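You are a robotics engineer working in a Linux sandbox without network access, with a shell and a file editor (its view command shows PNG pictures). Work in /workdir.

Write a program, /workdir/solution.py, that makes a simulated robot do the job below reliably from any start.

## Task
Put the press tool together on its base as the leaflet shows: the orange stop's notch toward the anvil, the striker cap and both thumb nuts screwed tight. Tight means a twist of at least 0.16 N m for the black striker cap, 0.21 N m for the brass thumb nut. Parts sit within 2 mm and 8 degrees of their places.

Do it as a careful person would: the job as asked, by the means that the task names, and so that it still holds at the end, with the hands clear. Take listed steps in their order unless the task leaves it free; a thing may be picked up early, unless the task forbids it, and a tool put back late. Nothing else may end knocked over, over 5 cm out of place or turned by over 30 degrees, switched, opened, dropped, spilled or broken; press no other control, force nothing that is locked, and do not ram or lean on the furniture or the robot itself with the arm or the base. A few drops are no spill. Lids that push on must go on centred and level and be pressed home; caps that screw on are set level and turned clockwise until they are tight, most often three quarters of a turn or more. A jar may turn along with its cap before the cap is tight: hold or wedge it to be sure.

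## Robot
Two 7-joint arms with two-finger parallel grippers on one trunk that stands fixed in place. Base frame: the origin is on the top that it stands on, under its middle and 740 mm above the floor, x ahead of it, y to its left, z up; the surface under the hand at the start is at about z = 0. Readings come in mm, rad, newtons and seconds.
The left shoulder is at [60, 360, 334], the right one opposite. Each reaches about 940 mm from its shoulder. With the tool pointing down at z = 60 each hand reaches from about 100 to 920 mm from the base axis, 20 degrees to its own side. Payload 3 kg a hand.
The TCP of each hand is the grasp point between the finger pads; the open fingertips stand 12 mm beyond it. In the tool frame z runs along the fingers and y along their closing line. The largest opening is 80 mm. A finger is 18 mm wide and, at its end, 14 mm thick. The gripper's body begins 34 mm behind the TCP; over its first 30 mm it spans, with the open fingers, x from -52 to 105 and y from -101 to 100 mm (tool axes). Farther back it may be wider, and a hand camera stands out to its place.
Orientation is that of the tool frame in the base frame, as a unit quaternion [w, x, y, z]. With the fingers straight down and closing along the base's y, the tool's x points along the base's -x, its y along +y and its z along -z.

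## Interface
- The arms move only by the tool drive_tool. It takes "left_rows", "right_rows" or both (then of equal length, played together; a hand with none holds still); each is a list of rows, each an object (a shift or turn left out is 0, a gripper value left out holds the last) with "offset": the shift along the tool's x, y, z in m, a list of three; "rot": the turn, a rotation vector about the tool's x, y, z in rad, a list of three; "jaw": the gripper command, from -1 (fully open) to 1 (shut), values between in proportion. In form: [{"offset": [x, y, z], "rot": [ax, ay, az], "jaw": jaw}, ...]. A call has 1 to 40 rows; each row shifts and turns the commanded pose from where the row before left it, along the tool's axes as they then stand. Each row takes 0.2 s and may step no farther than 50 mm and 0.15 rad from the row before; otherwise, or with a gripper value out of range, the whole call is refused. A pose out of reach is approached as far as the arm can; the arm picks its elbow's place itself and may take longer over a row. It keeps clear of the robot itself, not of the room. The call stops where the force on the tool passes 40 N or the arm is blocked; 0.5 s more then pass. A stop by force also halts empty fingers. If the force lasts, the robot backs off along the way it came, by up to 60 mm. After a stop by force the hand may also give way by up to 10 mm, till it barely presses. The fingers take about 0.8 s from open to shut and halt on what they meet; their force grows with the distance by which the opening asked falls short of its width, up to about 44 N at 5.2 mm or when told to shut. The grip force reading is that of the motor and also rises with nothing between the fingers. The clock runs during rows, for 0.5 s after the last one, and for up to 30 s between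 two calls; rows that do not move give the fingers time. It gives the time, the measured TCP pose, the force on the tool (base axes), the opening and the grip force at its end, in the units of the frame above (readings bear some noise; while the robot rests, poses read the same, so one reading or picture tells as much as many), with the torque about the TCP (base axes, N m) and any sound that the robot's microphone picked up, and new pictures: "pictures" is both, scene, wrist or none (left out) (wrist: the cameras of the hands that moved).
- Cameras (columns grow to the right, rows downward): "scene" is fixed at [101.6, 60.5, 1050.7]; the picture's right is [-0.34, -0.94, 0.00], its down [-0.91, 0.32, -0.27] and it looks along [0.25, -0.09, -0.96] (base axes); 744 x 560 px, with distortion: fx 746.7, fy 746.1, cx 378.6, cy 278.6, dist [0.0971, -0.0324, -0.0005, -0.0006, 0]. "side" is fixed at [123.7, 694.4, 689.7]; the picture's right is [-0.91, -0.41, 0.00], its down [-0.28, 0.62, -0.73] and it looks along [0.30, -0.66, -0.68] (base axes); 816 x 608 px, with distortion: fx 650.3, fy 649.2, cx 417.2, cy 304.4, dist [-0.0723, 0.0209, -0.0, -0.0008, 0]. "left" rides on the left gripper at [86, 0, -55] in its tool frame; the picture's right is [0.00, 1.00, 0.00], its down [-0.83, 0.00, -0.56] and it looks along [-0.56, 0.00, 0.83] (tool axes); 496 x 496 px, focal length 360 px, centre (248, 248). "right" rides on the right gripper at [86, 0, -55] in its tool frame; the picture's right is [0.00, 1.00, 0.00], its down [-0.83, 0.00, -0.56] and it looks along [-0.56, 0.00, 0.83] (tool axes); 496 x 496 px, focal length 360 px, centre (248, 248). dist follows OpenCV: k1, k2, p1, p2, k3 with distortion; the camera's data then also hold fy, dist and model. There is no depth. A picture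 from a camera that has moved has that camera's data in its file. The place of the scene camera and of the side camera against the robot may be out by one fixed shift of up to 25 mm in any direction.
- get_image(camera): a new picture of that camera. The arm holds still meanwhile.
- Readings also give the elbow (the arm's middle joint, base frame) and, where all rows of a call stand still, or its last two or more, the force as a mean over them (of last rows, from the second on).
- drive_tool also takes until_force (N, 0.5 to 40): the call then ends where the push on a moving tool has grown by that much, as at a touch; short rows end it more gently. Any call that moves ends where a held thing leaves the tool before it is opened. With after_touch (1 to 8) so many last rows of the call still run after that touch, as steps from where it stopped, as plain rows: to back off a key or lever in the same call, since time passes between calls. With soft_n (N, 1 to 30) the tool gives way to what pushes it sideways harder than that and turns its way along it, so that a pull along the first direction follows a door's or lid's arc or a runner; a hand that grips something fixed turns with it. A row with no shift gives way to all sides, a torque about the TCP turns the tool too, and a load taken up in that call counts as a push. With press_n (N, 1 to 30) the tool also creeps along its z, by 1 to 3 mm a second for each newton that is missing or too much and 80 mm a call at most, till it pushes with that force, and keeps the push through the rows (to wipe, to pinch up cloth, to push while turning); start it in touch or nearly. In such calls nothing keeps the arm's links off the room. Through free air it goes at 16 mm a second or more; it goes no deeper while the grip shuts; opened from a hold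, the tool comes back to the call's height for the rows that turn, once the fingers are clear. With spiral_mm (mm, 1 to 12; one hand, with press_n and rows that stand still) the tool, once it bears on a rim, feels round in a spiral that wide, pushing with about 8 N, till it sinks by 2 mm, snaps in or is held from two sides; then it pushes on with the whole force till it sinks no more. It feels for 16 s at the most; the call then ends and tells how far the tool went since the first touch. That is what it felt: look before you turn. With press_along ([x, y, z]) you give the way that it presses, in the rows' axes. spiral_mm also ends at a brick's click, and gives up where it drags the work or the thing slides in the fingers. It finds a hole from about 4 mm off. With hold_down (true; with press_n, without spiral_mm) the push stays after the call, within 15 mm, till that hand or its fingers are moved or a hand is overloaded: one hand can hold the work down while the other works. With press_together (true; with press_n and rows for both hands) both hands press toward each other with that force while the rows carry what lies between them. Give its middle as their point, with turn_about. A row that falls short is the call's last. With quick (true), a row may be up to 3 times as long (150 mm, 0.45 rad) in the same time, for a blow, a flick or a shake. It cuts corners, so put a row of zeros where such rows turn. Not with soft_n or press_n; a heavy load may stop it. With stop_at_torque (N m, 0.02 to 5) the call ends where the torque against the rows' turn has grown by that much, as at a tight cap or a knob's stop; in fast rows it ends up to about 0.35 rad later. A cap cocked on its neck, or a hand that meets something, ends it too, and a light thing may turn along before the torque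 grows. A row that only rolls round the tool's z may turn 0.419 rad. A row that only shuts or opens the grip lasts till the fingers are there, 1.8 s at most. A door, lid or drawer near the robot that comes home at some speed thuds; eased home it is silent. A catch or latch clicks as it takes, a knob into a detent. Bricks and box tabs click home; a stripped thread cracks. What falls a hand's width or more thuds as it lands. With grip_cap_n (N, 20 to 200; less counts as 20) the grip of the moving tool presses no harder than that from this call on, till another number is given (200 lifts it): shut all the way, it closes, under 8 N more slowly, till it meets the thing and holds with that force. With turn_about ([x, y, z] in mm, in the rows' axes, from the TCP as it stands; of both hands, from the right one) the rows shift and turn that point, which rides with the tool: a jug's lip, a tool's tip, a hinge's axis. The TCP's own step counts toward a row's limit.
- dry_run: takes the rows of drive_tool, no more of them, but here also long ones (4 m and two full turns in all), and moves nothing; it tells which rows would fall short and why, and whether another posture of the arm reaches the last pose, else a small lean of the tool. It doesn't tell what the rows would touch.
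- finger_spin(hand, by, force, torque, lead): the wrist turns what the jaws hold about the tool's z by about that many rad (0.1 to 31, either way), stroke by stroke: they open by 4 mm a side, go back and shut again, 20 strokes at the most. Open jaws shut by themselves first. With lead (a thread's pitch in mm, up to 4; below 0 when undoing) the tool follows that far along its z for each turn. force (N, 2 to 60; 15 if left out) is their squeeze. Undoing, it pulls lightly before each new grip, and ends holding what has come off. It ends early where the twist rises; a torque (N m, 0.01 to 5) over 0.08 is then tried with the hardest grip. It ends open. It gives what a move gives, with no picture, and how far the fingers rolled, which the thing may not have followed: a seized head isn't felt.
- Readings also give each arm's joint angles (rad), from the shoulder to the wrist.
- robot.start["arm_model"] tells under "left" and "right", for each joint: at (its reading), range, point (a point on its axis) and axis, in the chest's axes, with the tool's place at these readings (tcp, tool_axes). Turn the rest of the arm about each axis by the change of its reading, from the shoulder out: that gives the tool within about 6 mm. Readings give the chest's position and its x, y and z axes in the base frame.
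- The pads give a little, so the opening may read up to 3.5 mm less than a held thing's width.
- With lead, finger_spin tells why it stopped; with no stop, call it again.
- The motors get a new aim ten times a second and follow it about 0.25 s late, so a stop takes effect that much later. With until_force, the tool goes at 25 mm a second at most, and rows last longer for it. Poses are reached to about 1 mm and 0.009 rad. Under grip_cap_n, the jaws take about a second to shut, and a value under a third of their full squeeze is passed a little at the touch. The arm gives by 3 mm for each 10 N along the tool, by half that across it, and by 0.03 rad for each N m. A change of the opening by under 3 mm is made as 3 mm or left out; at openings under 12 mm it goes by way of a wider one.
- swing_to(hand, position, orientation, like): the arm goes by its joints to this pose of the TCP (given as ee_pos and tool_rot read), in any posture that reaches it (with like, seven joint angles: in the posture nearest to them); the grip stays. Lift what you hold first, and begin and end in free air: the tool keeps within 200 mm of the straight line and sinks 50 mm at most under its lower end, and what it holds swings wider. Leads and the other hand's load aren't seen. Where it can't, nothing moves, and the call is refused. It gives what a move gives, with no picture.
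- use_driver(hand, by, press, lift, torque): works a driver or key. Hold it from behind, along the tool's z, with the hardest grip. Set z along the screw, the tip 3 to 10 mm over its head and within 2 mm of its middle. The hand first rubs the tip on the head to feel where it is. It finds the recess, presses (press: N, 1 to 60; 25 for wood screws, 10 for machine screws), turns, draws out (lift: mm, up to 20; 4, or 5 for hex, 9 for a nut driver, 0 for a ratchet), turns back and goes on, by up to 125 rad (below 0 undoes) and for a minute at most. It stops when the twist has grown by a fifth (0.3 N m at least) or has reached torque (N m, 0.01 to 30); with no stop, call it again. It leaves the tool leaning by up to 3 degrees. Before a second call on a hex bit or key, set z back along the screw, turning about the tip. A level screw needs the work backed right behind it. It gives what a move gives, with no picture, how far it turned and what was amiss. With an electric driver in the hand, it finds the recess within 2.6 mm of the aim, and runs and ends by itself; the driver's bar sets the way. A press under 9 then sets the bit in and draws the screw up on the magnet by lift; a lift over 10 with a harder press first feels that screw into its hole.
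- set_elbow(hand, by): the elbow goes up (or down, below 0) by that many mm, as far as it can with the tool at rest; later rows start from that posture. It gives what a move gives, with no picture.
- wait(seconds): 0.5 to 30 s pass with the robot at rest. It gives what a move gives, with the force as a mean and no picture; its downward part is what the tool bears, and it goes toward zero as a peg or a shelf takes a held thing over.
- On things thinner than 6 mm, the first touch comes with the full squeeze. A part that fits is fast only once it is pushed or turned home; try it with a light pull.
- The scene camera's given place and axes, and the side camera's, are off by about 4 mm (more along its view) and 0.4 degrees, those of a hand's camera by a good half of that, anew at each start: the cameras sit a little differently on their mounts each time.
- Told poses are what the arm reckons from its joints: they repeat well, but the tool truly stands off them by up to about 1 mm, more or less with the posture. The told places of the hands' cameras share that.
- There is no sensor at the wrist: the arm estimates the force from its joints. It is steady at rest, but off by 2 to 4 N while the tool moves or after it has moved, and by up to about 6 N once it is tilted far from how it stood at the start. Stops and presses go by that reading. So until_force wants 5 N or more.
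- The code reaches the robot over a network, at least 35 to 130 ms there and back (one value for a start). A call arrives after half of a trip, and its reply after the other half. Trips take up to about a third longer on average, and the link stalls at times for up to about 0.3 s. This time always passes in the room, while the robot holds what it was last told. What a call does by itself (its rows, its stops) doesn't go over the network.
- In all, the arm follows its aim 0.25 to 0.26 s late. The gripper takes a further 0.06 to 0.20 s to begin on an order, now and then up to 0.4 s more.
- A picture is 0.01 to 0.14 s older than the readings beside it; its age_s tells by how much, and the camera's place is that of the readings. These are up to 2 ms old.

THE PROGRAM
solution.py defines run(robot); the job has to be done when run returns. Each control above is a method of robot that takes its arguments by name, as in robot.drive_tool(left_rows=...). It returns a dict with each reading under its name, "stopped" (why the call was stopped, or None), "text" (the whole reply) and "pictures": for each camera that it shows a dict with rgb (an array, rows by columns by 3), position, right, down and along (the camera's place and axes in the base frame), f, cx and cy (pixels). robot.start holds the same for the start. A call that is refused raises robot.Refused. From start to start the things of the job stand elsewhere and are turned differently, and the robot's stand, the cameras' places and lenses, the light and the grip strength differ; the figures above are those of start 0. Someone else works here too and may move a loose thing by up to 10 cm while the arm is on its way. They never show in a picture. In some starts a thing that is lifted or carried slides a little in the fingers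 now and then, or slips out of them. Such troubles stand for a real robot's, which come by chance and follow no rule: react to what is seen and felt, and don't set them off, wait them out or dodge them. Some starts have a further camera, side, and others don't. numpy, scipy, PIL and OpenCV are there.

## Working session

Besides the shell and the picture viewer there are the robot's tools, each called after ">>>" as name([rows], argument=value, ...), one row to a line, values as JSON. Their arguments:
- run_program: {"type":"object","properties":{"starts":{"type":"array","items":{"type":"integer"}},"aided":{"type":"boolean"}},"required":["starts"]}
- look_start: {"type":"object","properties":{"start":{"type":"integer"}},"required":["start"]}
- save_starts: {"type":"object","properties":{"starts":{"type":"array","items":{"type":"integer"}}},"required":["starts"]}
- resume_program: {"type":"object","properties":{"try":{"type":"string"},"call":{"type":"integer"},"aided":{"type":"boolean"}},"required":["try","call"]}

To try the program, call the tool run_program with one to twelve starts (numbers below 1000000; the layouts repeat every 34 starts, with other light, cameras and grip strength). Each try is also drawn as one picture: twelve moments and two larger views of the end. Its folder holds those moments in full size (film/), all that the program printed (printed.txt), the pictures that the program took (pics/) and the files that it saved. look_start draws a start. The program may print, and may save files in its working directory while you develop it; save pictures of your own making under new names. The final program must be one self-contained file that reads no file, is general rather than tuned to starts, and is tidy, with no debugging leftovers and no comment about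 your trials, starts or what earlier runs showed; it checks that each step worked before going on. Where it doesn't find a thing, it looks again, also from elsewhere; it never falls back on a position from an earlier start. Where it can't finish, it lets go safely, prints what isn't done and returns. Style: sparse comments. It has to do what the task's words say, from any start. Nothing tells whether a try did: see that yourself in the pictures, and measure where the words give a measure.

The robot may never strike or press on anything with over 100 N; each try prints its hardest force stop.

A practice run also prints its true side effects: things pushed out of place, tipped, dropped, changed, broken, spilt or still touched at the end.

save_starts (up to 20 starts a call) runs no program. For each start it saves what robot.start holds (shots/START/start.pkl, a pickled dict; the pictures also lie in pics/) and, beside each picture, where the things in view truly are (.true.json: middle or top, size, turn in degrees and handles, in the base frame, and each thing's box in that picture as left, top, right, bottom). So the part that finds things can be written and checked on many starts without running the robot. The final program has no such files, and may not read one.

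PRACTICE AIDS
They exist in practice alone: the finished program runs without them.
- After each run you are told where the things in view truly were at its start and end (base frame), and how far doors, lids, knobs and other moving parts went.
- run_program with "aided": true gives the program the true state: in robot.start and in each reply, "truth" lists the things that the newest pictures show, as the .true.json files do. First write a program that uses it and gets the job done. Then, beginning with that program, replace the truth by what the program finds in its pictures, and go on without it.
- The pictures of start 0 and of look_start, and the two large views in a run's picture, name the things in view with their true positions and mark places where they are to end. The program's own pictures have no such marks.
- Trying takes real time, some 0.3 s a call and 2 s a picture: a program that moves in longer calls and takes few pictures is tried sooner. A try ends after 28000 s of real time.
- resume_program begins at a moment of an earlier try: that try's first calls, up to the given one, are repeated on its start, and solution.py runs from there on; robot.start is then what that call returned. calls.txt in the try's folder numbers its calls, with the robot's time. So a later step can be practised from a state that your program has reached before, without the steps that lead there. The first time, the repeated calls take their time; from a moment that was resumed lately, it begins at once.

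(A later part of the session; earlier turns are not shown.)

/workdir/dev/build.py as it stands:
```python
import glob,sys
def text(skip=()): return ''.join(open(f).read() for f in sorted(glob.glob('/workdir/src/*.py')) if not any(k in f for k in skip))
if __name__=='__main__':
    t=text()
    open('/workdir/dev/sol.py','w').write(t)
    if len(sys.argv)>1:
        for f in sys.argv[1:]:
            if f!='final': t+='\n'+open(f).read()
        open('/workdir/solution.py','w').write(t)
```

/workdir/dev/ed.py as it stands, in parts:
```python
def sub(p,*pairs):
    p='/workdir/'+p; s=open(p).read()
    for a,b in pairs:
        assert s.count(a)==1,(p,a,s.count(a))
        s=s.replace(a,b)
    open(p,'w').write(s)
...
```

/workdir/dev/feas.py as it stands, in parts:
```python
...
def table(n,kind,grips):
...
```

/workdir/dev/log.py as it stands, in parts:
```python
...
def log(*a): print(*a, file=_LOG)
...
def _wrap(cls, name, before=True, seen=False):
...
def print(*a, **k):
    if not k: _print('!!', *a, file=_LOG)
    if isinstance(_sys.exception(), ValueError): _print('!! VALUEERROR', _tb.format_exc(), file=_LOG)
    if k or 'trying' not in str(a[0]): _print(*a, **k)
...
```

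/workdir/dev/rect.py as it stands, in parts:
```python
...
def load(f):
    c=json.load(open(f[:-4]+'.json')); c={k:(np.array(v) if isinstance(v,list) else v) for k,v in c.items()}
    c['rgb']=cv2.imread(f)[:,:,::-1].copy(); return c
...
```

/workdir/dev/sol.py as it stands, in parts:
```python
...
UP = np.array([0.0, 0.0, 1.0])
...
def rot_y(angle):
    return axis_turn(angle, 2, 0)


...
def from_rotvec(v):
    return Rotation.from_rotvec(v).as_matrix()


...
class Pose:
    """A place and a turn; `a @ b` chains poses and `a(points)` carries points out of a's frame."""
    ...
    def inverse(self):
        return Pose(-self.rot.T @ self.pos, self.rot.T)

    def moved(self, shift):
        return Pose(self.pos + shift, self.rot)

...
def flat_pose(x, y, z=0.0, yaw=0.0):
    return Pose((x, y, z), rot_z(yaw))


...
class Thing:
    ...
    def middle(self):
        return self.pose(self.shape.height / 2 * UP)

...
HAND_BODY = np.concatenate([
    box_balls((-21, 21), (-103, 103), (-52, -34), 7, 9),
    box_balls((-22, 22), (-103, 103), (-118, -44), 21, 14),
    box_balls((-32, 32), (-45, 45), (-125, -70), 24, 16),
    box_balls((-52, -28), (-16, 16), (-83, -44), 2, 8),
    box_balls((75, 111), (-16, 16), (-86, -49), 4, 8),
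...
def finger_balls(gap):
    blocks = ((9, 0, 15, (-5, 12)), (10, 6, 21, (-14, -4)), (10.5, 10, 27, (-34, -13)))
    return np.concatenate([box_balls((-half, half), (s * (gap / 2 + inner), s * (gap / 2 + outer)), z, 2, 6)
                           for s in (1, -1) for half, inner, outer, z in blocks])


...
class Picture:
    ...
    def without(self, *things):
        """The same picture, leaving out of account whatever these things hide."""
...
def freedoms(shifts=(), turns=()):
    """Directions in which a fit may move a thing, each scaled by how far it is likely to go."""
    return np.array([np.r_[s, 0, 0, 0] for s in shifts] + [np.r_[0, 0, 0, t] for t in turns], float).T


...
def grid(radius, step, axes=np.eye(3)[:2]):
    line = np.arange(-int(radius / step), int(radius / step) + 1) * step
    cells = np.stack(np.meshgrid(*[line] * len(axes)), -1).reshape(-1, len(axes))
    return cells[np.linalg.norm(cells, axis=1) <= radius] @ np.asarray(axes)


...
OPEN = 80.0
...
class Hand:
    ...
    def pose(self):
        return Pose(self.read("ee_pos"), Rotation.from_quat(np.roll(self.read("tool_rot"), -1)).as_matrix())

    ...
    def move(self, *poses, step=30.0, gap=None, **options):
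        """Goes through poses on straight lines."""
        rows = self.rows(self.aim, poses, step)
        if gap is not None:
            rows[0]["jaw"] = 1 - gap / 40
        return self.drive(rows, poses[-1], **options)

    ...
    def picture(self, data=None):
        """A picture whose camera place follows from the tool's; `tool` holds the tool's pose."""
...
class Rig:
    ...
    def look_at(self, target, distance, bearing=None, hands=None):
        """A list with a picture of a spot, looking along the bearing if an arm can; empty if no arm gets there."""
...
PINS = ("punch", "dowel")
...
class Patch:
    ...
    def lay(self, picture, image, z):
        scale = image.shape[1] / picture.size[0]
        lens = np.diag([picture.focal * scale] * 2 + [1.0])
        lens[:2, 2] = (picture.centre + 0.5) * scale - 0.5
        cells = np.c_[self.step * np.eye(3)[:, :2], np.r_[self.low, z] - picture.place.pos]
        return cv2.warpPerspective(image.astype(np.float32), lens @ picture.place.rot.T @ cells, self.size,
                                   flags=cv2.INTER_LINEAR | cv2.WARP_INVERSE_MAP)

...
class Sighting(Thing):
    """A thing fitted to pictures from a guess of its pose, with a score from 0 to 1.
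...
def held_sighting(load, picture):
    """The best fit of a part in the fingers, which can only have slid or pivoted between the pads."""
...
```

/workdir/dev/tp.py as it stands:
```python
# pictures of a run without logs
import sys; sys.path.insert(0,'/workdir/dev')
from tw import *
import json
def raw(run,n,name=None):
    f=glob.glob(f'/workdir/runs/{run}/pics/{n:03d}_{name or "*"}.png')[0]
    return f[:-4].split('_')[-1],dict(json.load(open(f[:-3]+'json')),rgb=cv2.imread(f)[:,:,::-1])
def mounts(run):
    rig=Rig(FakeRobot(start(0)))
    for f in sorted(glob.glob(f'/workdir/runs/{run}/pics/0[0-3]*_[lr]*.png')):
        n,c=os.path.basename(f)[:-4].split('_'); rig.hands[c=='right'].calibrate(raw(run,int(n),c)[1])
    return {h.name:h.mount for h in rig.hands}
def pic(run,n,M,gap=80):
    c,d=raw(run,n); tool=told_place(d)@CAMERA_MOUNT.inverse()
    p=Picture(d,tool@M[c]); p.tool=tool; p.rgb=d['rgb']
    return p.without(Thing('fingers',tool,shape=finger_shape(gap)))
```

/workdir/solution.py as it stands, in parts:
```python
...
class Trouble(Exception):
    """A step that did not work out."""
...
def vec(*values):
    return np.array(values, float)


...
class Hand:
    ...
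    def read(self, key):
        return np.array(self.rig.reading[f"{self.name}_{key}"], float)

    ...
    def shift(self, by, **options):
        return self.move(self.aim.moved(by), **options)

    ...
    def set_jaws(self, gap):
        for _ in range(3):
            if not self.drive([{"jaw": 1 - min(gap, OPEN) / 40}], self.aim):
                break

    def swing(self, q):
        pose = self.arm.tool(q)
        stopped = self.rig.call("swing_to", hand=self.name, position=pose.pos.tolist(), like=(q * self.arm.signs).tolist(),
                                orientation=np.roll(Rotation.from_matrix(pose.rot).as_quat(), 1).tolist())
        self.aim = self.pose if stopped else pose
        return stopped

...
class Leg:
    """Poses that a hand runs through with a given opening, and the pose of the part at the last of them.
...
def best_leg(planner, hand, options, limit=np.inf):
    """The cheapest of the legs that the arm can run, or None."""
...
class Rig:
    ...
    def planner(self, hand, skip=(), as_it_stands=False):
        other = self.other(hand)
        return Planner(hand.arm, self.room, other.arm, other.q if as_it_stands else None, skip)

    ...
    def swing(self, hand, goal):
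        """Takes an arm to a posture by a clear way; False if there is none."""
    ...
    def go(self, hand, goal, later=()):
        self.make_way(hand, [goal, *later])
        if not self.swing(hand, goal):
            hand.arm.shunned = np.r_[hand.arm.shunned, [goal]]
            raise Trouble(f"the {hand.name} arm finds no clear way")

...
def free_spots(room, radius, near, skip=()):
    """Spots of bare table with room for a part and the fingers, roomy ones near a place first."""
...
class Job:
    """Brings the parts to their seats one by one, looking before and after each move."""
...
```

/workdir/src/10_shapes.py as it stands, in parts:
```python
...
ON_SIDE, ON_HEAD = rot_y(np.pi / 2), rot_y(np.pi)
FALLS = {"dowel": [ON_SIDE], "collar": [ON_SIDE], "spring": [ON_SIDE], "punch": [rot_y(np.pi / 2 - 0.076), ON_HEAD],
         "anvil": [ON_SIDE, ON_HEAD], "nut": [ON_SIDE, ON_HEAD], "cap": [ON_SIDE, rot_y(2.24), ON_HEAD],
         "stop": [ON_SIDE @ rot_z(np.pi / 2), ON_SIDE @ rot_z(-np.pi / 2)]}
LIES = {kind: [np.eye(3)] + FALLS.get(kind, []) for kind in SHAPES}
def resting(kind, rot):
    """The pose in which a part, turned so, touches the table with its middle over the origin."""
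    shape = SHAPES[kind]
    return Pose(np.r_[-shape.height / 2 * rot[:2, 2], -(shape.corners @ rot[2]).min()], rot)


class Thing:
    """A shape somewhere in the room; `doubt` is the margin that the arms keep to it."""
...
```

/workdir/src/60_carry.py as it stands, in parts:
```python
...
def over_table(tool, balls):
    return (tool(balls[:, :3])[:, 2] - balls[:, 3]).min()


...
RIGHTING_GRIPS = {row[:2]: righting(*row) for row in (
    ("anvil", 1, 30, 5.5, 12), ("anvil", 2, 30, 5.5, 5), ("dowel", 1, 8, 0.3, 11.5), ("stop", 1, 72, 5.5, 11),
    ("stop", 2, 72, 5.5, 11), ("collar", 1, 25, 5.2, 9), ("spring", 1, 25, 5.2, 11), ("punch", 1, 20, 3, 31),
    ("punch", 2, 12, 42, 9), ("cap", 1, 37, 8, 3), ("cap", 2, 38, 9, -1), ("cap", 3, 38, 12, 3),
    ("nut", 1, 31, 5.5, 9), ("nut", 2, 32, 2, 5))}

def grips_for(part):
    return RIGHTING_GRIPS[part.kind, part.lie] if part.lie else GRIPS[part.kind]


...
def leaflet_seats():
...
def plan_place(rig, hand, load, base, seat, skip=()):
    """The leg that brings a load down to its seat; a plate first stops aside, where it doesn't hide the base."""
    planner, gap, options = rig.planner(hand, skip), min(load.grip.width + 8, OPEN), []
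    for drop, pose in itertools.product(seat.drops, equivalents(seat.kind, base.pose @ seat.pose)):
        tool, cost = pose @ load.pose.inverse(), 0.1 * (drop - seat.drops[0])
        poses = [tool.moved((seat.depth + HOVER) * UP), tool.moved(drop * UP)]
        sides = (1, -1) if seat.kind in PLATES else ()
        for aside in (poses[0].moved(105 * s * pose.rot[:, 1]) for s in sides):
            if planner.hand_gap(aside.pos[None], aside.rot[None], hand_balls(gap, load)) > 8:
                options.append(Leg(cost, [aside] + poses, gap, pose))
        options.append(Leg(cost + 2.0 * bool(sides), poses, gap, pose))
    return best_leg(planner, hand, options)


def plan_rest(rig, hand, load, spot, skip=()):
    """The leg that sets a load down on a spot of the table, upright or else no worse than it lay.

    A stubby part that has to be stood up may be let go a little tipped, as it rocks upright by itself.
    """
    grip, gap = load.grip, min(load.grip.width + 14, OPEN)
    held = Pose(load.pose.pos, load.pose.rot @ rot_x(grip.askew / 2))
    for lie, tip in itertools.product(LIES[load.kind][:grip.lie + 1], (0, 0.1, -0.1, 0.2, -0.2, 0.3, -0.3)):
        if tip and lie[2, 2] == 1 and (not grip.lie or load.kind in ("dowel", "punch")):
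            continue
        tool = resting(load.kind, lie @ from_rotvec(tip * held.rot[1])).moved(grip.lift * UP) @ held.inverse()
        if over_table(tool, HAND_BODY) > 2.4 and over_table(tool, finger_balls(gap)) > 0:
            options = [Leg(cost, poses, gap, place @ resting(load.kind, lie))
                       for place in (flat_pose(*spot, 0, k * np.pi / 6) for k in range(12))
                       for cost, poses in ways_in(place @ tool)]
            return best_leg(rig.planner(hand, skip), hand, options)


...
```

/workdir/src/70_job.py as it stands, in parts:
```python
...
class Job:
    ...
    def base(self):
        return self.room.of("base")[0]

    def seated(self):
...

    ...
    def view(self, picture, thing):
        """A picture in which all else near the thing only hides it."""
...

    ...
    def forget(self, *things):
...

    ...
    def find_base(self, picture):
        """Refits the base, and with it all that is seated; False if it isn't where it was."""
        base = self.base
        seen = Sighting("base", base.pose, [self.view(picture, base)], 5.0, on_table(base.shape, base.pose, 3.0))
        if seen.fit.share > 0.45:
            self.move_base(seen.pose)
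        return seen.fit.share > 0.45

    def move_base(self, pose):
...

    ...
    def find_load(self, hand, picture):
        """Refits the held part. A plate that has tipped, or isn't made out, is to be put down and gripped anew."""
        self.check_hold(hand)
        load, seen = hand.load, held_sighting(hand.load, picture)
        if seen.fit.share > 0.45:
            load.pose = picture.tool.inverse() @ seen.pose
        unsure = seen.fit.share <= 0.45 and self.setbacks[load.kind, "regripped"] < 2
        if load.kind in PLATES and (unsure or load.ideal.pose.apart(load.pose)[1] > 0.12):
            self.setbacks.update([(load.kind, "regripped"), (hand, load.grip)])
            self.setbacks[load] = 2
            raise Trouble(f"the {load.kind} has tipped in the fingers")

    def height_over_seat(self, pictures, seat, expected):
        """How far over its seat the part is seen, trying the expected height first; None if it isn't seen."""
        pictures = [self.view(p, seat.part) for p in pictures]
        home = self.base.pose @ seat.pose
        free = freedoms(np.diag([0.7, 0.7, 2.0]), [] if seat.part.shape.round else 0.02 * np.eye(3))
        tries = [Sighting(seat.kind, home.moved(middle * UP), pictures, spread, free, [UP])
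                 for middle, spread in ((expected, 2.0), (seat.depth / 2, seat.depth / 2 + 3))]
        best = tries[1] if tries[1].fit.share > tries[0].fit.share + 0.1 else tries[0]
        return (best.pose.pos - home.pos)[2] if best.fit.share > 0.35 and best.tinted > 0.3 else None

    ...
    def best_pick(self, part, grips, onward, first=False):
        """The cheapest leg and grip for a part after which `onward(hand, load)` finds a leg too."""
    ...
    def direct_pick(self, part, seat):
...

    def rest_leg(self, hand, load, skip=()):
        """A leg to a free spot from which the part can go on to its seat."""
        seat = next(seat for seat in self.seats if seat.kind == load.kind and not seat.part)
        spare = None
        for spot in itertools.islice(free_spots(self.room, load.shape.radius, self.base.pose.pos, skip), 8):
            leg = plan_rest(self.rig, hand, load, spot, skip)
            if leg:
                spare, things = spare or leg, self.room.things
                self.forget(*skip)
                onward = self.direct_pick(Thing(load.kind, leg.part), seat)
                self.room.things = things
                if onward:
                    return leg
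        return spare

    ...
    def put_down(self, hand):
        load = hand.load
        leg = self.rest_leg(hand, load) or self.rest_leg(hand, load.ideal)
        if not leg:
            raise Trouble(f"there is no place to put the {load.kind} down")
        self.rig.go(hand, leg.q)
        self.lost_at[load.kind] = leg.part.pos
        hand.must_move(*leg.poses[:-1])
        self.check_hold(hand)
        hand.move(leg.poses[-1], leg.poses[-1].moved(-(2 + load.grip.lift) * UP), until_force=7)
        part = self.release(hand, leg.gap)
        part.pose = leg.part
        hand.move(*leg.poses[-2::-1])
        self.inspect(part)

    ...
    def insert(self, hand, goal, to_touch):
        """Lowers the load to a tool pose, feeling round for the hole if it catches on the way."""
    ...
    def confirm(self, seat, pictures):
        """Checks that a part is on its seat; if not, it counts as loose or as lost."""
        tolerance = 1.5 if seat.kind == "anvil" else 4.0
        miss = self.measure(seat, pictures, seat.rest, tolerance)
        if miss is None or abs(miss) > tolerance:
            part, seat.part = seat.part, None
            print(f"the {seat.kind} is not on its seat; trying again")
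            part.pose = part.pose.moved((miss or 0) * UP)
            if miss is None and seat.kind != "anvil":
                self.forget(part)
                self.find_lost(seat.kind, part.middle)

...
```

```bash
cd /workdir && python3 - <<'E'
import sys; sys.path.insert(0,'dev')
from ed import sub
sub('src/10_shapes.py',('"cap": [ON_SIDE, rot_y(2.24), ON_HEAD]','"cap": [rot_y(2.24), ON_HEAD]'))
sub('src/60_carry.py',
('''    ("punch", 2, 12, 42, 9), ("cap", 1, 37, 8, 3), ("cap", 2, 38, 9, -1), ("cap", 3, 38, 12, 3),
    ("nut", 1, 31, 5.5, 9), ("nut", 2, 32, 2, 5))}''',
'''    ("punch", 2, 12, 42, 9), ("cap", 1, 38, 9, -1), ("cap", 2, 38, 12, 3), ("nut", 1, 31, 5.5, 9), ("nut", 2, 32, 2, 5))}'''),
('''    """The leg that brings a load down to its seat; a plate first stops aside, where it doesn't hide the base."""
''','''    """The leg that brings a load down to its seat; a plate first stops aside, where it doesn't hide the base.

    There is none for a threaded part taken up from a fall: it has to be stood up and gripped squarely first.
    """
    if seat.torque and load.grip.lie:
        return None
'''),
('''def plan_rest(rig, hand, load, spot, skip=()):
    """The leg that sets a load down on a spot of the table, upright or else no worse than it lay.

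    A stubby part that has to be stood up may be let go a little tipped, as it rocks upright by itself.
    """
''','''def releases(kind, lay):
    """The lies no worse than the one in which a part lay, best first, and by what tip and rise it may miss each.

    A stubby part rocks upright by itself. The cap needs the most of that, as it has no rest on its side.
    """
    for lie in range(lay + 1):
        leeways = [(0.0, 0)]
        if lie or lay and kind not in PINS:
            leeways += [(0.1, 0), (0.2, 0), (0.3, 0)] + [(0.5, 14), (0.5, 20)] * (kind == "cap" and not lie)
        yield from ((LIES[kind][lie], sign * tip, rise) for tip, rise in leeways for sign in (1, -1))


def plan_rest(rig, hand, load, spot, skip=()):
    """The leg that sets a load down on a spot of the table."""
'''),
('''    for lie, tip in itertools.product(LIES[load.kind][:grip.lie + 1], (0, 0.1, -0.1, 0.2, -0.2, 0.3, -0.3)):
        if tip and lie[2, 2] == 1 and (not grip.lie or load.kind in ("dowel", "punch")):
            continue
        tool = resting(load.kind, lie @ from_rotvec(tip * held.rot[1])).moved(grip.lift * UP) @ held.inverse()
''','''    for lie, tip, rise in releases(load.kind, grip.lie):
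        tool = resting(load.kind, lie @ from_rotvec(tip * held.rot[1])).moved((grip.lift + rise) * UP) @ held.inverse()
'''))
sub('src/70_job.py',
('''        """Refits the base, and with it all that is seated; False if it isn't where it was."""
''','''        """Refits the base, and with it all that is seated; False if the picture doesn't show it where it was."""
'''),
('''        if seen.fit.share > 0.45:
            self.move_base(seen.pose)
        return seen.fit.share > 0.45
''','''        found = seen.fit.share > 0.45 and seen.fit.share * seen.fit.count > 15
        if found:
            self.move_base(seen.pose)
        return found
'''),
('''    def height_over_seat(self''','''    def find_cocked(self, part):
        """Refits a part that may hang aslant on its seat; False if it isn't seen there."""
        views = [self.view(p, part) for turn in (0, 2.1) for p in self.rig.look_at(part.middle, 250, part.pose.yaw + turn)]
        free = freedoms(4 * np.eye(3), 0.2 * np.eye(3))
        tries = [Sighting(part.kind, part.pose @ Pose(z * UP, from_rotvec(tip)), views, 5.0, free)
                 for tip in grid(0.25, 0.25) for z in (0, 6) if views]
        seen = max(tries, key=lambda t: t.score, default=None)
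        found = bool(seen) and seen.score > 0.5
        if found:
            part.pose = seen.pose
        return found

    def height_over_seat(self'''),
('''            if miss is None and seat.kind != "anvil":''','''            if miss is None and seat.kind != "anvil" and not self.find_cocked(part):'''),
('''        hand.move(leg.poses[-1], leg.poses[-1].moved(-(2 + load.grip.lift) * UP), until_force=7)
''','''        hand.move(leg.poses[-1], leg.poses[-1].moved(-(2 + load.grip.lift) * UP), until_force=7)
'''))
E
python3 dev/build.py; OMP_NUM_THREADS=1 python3 - <<'E'
import sys; sys.path.insert(0,'/workdir/dev')
from tp import *
for key in (('cap',1),('cap',2)):
    for g in RIGHTING_GRIPS[key]:
        held=g.tool.inverse(); gap=min(g.width+14,OPEN)
        for lie,tip,rise in releases('cap',g.lie):
            tool=resting('cap',lie@from_rotvec(tip*held.rot[1])).moved((g.lift+rise)*UP)@held.inverse()
            if over_table(tool,HAND_BODY)>2.4 and over_table(tool,finger_balls(gap))>0:
                print(key,round(g.cost,2),round(lie[2,2],2),tip,rise,tool.pos[2].round(1),np.arcsin(tool.rot[2,0]).round(2),over_table(tool,HAND_BODY).round(1)); break
run='037_start334'; M=mounts(run)
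B=flat_pose(340,106.5,0,np.radians(148)); seats=leaflet_seats(); stack=[Thing(s.kind,B@s.pose) for s in seats[:11]]+[Thing('base',B)]
import time
for ns in ((334,337),(339,372),(439,448),(513,516),(546,548)):
    part=Thing('cap',(B@seats[11].pose).moved(4*UP)); views=[pic(run,n,M).without(*stack) for n in ns]; t0=time.time()
    free = freedoms(4 * np.eye(3), 0.2 * np.eye(3))
    tries = [Sighting(part.kind, part.pose @ Pose(z * UP, from_rotvec(tip)), views, 5.0, free) for tip in grid(0.25, 0.25) for z in (0, 6) if views]
    for s in sorted(tries,key=lambda t:-t.score)[:3]: print(ns,s.pose.pos,np.degrees(s.pose.tilt).round(),round(s.score,2),round(s.fit.share,2),round(s.tinted,2),round(s.crowded,2),round(time.time()-t0,1))
E
```

```text
('cap', 1) 6.0 -0.62 0.0 0 21.0 0.0 55.0
('cap', 1) 6.0 -0.62 0.0 0 21.0 -0.0 55.0
('cap', 1) 7.53 -0.62 0.0 0 23.4 0.35 47.4
('cap', 1) 7.53 -0.62 0.0 0 23.4 0.35 47.4
('cap', 1) 7.45 -0.62 0.0 0 23.1 -0.3 38.1
('cap', 1) 7.45 -0.62 0.0 0 23.1 -0.3 38.1
('cap', 1) 1.68 1.0 -0.5 20 40.9 1.29 3.6
('cap', 1) 2.27 -0.62 0.0 0 23.7 0.85 14.5
('cap', 1) 1.84 1.0 -0.5 14 34.9 1.18 4.1
('cap', 1) 2.42 -0.62 0.0 0 23.3 0.95 7.4
('cap', 1) 12.0 -0.62 0.0 0 17.0 0.0 51.0
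('cap', 1) 12.0 -0.62 0.0 0 17.0 0.0 51.0
('cap', 1) 13.53 -0.62 0.0 0 19.4 0.35 43.4
('cap', 1) 13.53 -0.62 0.0 0 19.4 0.35 43.4
('cap', 1) 13.45 -0.62 0.0 0 19.1 -0.3 34.1
('cap', 1) 13.45 -0.62 0.0 0 19.1 -0.3 34.1
('cap', 1) 13.9 -0.62 0.0 0 20.0 0.6 27.7
('cap', 1) 13.9 -0.62 0.0 0 20.0 0.6 27.7
('cap', 1) 13.68 -0.62 0.0 0 19.7 -0.45 16.9
('cap', 1) 13.68 -0.62 0.0 0 19.7 -0.45 16.9
('cap', 2) 6.0 -0.62 0.3 0 26.5 -0.6 5.7
('cap', 2) 6.0 -0.62 0.0 0 24.4 0.9 11.8
('cap', 2) 7.53 -0.62 0.0 0 25.9 -0.55 11.0
('cap', 2) 7.53 -0.62 -0.2 0 27.8 1.05 5.2
('cap', 2) 7.45 -1.0 0.0 0 26.1 -0.3 41.1
('cap', 2) 7.45 -0.62 0.0 0 25.8 0.6 33.4
('cap', 2) 1.68 -0.62 0.0 0 26.1 0.45 43.7
('cap', 2) 2.27 -0.62 0.0 0 26.1 -0.05 59.3
('cap', 2) 1.84 -0.62 0.0 0 26.3 0.34 50.9
('cap', 2) 2.42 -0.62 0.0 0 25.9 0.05 59.1
(334, 337) [343.07 107.32 108.97] 12.0 0.82 0.82 0.77 0.24 1.1
(334, 337) [343.09 107.38 108.88] 12.0 0.81 0.81 0.77 0.24 1.1
(334, 337) [343.03 107.04 108.9 ] 13.0 0.81 0.81 0.77 0.24 1.1
(339, 372) [342.33 105.18 106.21] 11.0 0.95 0.95 0.8 0.18 1.0
(339, 372) [342.16 104.75 105.7 ] 11.0 0.95 0.95 0.81 0.18 1.0
(339, 372) [342.28 105.25 106.15] 11.0 0.94 0.94 0.8 0.18 1.0
(439, 448) [344.54 107.68 112.94] 25.0 0.73 0.73 0.86 0.14 0.9
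(439, 448) [341.96 102.65 110.31] 27.0 0.58 0.58 0.81 0.18 0.9
(439, 448) [345.91 102.84 109.07] 13.0 0.38 0.38 0.79 0.18 0.9
(513, 516) [336.01 102.31 108.29] 13.0 0.0 0.19 0.01 0.24 0.9
(513, 516) [345.35 106.75 114.7 ] 19.0 0.0 0.18 0.0 0.22 0.9
(513, 516) [335.81 104.35 108.73] 15.0 0.0 0.2 0.01 0.24 0.9
(546, 548) [335.29 102.07 108.08] 23.0 0.0 0.22 0.0 0.24 1.1
(546, 548) [337.62 109.02 113.24] 23.0 0.0 0.2 0.0 0.22 1.1
(546, 548) [332.02 106.06 109.98] 21.0 0.0 0.26 0.0 0.27 1.1
```

```bash
cd /workdir && python3 - <<'E'
import sys; sys.path.insert(0,'dev')
from ed import sub
sub('src/60_carry.py',('[(0.5, 14), (0.5, 20)] * (kind','[(0.5, 14), (0.5, 20), (0.5, 28)] * (kind'))
sub('src/70_job.py',
('''    def rest_leg(self, hand, load, skip=()):
        """A leg to a free spot from which the part can go on to its seat."""
''','''    def righting_pick(self, part):
        """A pick after which a fallen part can be put back on its spot in a better lie."""
        def onward(hand, load):
            leg = plan_rest(self.rig, hand, load, part.middle[:2], [part])
            return leg and Thing(part.kind, leg.part).lie < part.lie and leg

        return part.lie and self.best_pick(part, grips_for(part), onward, first=True)

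    def rest_leg(self, hand, load, skip=()):
        """A leg to a free spot from which the part can go on to its seat, or at least be stood up."""
'''),
('''                spare, things = spare or leg, self.room.things
                self.forget(*skip)
                onward = self.direct_pick(Thing(load.kind, leg.part), seat)
''','''                spare, things, part = spare or leg, self.room.things, Thing(load.kind, leg.part)
                self.forget(*skip)
                onward = self.direct_pick(part, seat) or self.righting_pick(part)
'''),
('''        load, seen = hand.load, held_sighting(hand.load, picture)
''','''        load, seen = hand.load, held_sighting(hand.load, picture.without(*self.seated()))
'''),
('''        hand.move(leg.poses[-1], leg.poses[-1].moved(-(2 + load.grip.lift) * UP), until_force=7)
''','''        hand.move(leg.poses[-1], leg.poses[-1].moved(-(2 + load.grip.lift) * UP), until_force=7)
'''))
E
grep -n "def least_cost" -B2 -A60 src/25_plan.py | head -130
```

```text
161-        return q[(self.arm.slack(q) > 0.05) & (q[:, 3] > 0.62)]
162-
163:    def least_cost(self, pose, now):
164-        """About the least that it can cost to reach a pose."""
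165-        q = self.fit_postures(pose)
166-        return (self.strain(q) + 0.08 * np.abs(q - now).sum(1)).min(initial=np.inf)
167-
168-    def reach(self, poses, balls, now, limit):
169-        """The cost and the first posture of the best way to run through poses, or None if it is over the limit."""
170-        steps = [poses[0]]
171-        for a, b in zip(poses, poses[1:]):
172-            length, angle = a.apart(b)
173-            count = int(max(length / 35, angle / 0.3)) + 1
174-            steps += [a.toward(b, (i + 1) / count) for i in range(count)]
175-        hand = self.hand_gap(np.array([p.pos for p in steps]), np.array([p.rot for p in steps]), balls).min()
176-        if hand < 0:
177-            return None
178-        tightness = 3 / (1.5 + hand)
179-        q = self.fit_postures(steps[-1])
180-        q = q[self.strain(q) + tightness < limit]
181-        cost = np.zeros(len(q))
182-        for pose in steps[::-1]:
183-            if not len(q):
184-                return None
185-            q, good = self.arm.follow(q, pose)
186-            gap = self.arm_gap(q)
187-            cost = np.maximum(cost, self.strain(q, gap))
188-            order = np.argsort(cost)
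189-            order = order[(good & (gap > 0) & (self.arm.slack(q) > 0.05) & (cost + tightness < limit))[order]]
190-            keep = np.r_[order[:6], order[6::max(len(order) // 14, 1)]]
191-            q, cost = q[keep], cost[keep]
192-        cost = cost + 0.08 * np.abs(q - now).sum(1) + tightness
193-        return (cost.min(), q[cost.argmin()]) if (cost < limit).any() else None
194-
195-    def swing_is_clear(self, a, b, balls, margins):
196-        """Whether the straight way between two postures is clear and keeps the tool near its chord."""
197-        share = np.linspace(0, 1, int(np.abs(b - a).max() / 0.05) + 3)
198-        q = a + share[:, None] * (b - a)
199-        places = self.arm.frames(q)[0][:, 6]
200-        chord = places[0] + share[:, None] * (places[-1] - places[0])
201-        if np.linalg.norm(places - chord, axis=1).max() > 170 or places[:, 2].min() < places[[0, -1], 2].min() - 35:
202-            return False
203-        travel = np.abs(b - a).max() * share
204-        wanted = np.minimum(np.minimum(margins[0] - 2 + 12 * travel, margins[1] - 2 + 12 * travel[::-1]), 14)
205-        return all((self.gap(q[k::3], balls) > wanted[k::3]).all() for k in (1, 2, 0))
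206-
207-    def waypoints(self, start, goal, spread, rng):
208-        """Postures over both ends and strewn about the way between them, half of them tilted like the ends."""
209-        share = np.r_[0, 1, np.clip(rng.uniform(-0.1, 1.1, 60), 0, 1)][:, None]
210-        q = start + share * (goal - start)
211-        q[2:] += rng.normal(0, spread, (60, 7)) * (0.7, 0.5, 0.7, 0.5, 1.0, 0.6, 0.7)
212-        places, rots = (values[:, 6] for values in self.arm.frames(q))
213-        up = apply(rots, unit(rots[0, 2] + share * (rots[1, 2] - rots[0, 2])))
214-        places[2:, 2] = np.maximum(places[:2, 2].min(), 110) + spread * 200 * rng.random(60)
215-        places[:2, 2] += spread * 130
216-        tidy = self.arm.follow(q, Pose(places, from_rotvec(np.cross(up, UP)) @ rots))[0]
217-        q = np.r_[tidy[:2], rng.permutation(np.r_[tidy[2:32], q[32:]])]
218-        q = np.clip(q, self.arm.low + 0.07, self.arm.high - 0.07)
219-        return q[(self.arm.frames(q)[0][:, 6, 2] > 70) & (self.arm.folded(q) < 0.5)]
220-
221-    def route(self, start, goal, balls, rng):
222-        """Postures to swing through from start to goal, or None."""
223-        nodes, blocked = np.array([start, goal]), set()
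```

```bash
cd /workdir && cat > dev/drop5.py <<'E'
_deliver = Job.deliver
_DROPPED = collections.Counter()
def _deliver2(job, hand, seat):
    rig = job.rig; load = hand.load
    if not _DROPPED[seat.kind] and seat.torque and load.kind == seat.kind and not load.grip.lie:
        _DROPPED[seat.kind] += 1
        leg = next(filter(None, (plan_rest(rig, hand, load, s) for s in itertools.islice(free_spots(job.room, 40, job.base.pose.pos), 4))), None)
        if leg:
            rig.go(hand, leg.q)
            low = leg.poses[-1]
            for sign, dz in itertools.product((1, -1), (45, 60, 80)):
                goal = Pose(low.pos + dz * UP, low.rot @ rot_y(sign * 1.3 - np.arcsin(low.rot[2, 0])))
                ok = best_leg(rig.planner(hand), hand, [Leg(0, [goal], OPEN)])
                if ok and rig.swing(hand, ok.q): break
            hand.set_jaws(OPEN); hand.set_jaws(0); log('DROP', load.kind, hand.pose.pos)
            raise Trouble('dropped on purpose')
    return _deliver(job, hand, seat)
Job.deliver = _deliver2
_ins = Job.insert
def _ins2(job, hand, goal, to_touch):
    seat = next(s for s in job.seats if not s.done)
    if seat.torque and _DROPPED[seat] < (2 if seat.kind == 'cap' else 1):
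        _DROPPED[seat] += 1
        rng = np.random.default_rng(int(abs(hand.pose.pos[0]) * 10) + _DROPPED[seat])
        a = rng.uniform(0, 6.3); r = rng.uniform(2.5, 5.5) if seat.kind == 'cap' else rng.uniform(0.5, 3)
        hand.shift(vec(r * np.cos(a), r * np.sin(a), rng.uniform(0, 8)))
        hand.set_jaws(min(hand.load.width + 12, 80)); hand.shift(45 * UP); hand.set_jaws(0); log('DROP', seat.kind, hand.pose.pos, r)
        hand.shift(-0.1 * UP)
        raise Trouble('dropped on purpose')
    return _ins(job, hand, goal, to_touch)
Job.insert = _ins2
_wrap(Job, 'find_cocked', False, True)
_wrap(Job, 'righting_pick', False)
E
python3 dev/build.py dev/log.py dev/drop5.py && python3 -c "
import ast;ast.parse(open('solution.py').read())"
```

```text
(no output)
```

```bash
cd /workdir && ls && wc -l src/* && cat dev/drop5.py && cat dev/build.py
```

```text
dev
pics
runs
shots
solution.py
src
start0
view
   116 src/00_head.py
   205 src/10_shapes.py
   106 src/20_arm.py
   248 src/25_plan.py
   194 src/30_picture.py
   160 src/40_hand.py
   118 src/45_rig.py
   400 src/50_find.py
   232 src/60_carry.py
   585 src/70_job.py
  2364 total
_deliver = Job.deliver
_DROPPED = collections.Counter()
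def _deliver2(job, hand, seat):
    rig = job.rig; load = hand.load
    if not _DROPPED[seat.kind] and seat.torque and load.kind == seat.kind and not load.grip.lie:
        _DROPPED[seat.kind] += 1
        leg = next(filter(None, (plan_rest(rig, hand, load, s) for s in itertools.islice(free_spots(job.room, 40, job.base.pose.pos), 4))), None)
        if leg:
            rig.go(hand, leg.q)
            low = leg.poses[-1]
            for sign, dz in itertools.product((1, -1), (45, 60, 80)):
                goal = Pose(low.pos + dz * UP, low.rot @ rot_y(sign * 1.3 - np.arcsin(low.rot[2, 0])))
                ok = best_leg(rig.planner(hand), hand, [Leg(0, [goal], OPEN)])
                if ok and rig.swing(hand, ok.q): break
            hand.set_jaws(OPEN); hand.set_jaws(0); log('DROP', load.kind, hand.pose.pos)
            raise Trouble('dropped on purpose')
    return _deliver(job, hand, seat)
Job.deliver = _deliver2
_ins = Job.insert
def _ins2(job, hand, goal, to_touch):
    seat = next(s for s in job.seats if not s.done)
    if seat.torque and _DROPPED[seat] < (2 if seat.kind == 'cap' else 1):
        _DROPPED[seat] += 1
        rng = np.random.default_rng(int(abs(hand.pose.pos[0]) * 10) + _DROPPED[seat])
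        a = rng.uniform(0, 6.3); r = rng.uniform(2.5, 5.5) if seat.kind == 'cap' else rng.uniform(0.5, 3)
        hand.shift(vec(r * np.cos(a), r * np.sin(a), rng.uniform(0, 8)))
        hand.set_jaws(min(hand.load.width + 12, 80)); hand.shift(45 * UP); hand.set_jaws(0); log('DROP', seat.kind, hand.pose.pos, r)
        hand.shift(-0.1 * UP)
        raise Trouble('dropped on purpose')
    return _ins(job, hand, goal, to_touch)
Job.insert = _ins2
_wrap(Job, 'find_cocked', False, True)
_wrap(Job, 'righting_pick', False)
import glob,sys
def text(skip=()): return ''.join(open(f).read() for f in sorted(glob.glob('/workdir/src/*.py')) if not any(k in f for k in skip))
if __name__=='__main__':
    t=text()
    open('/workdir/dev/sol.py','w').write(t)
    if len(sys.argv)>1:
        for f in sys.argv[1:]:
            if f!='final': t+='\n'+open(f).read()
        open('/workdir/solution.py','w').write(t)
```

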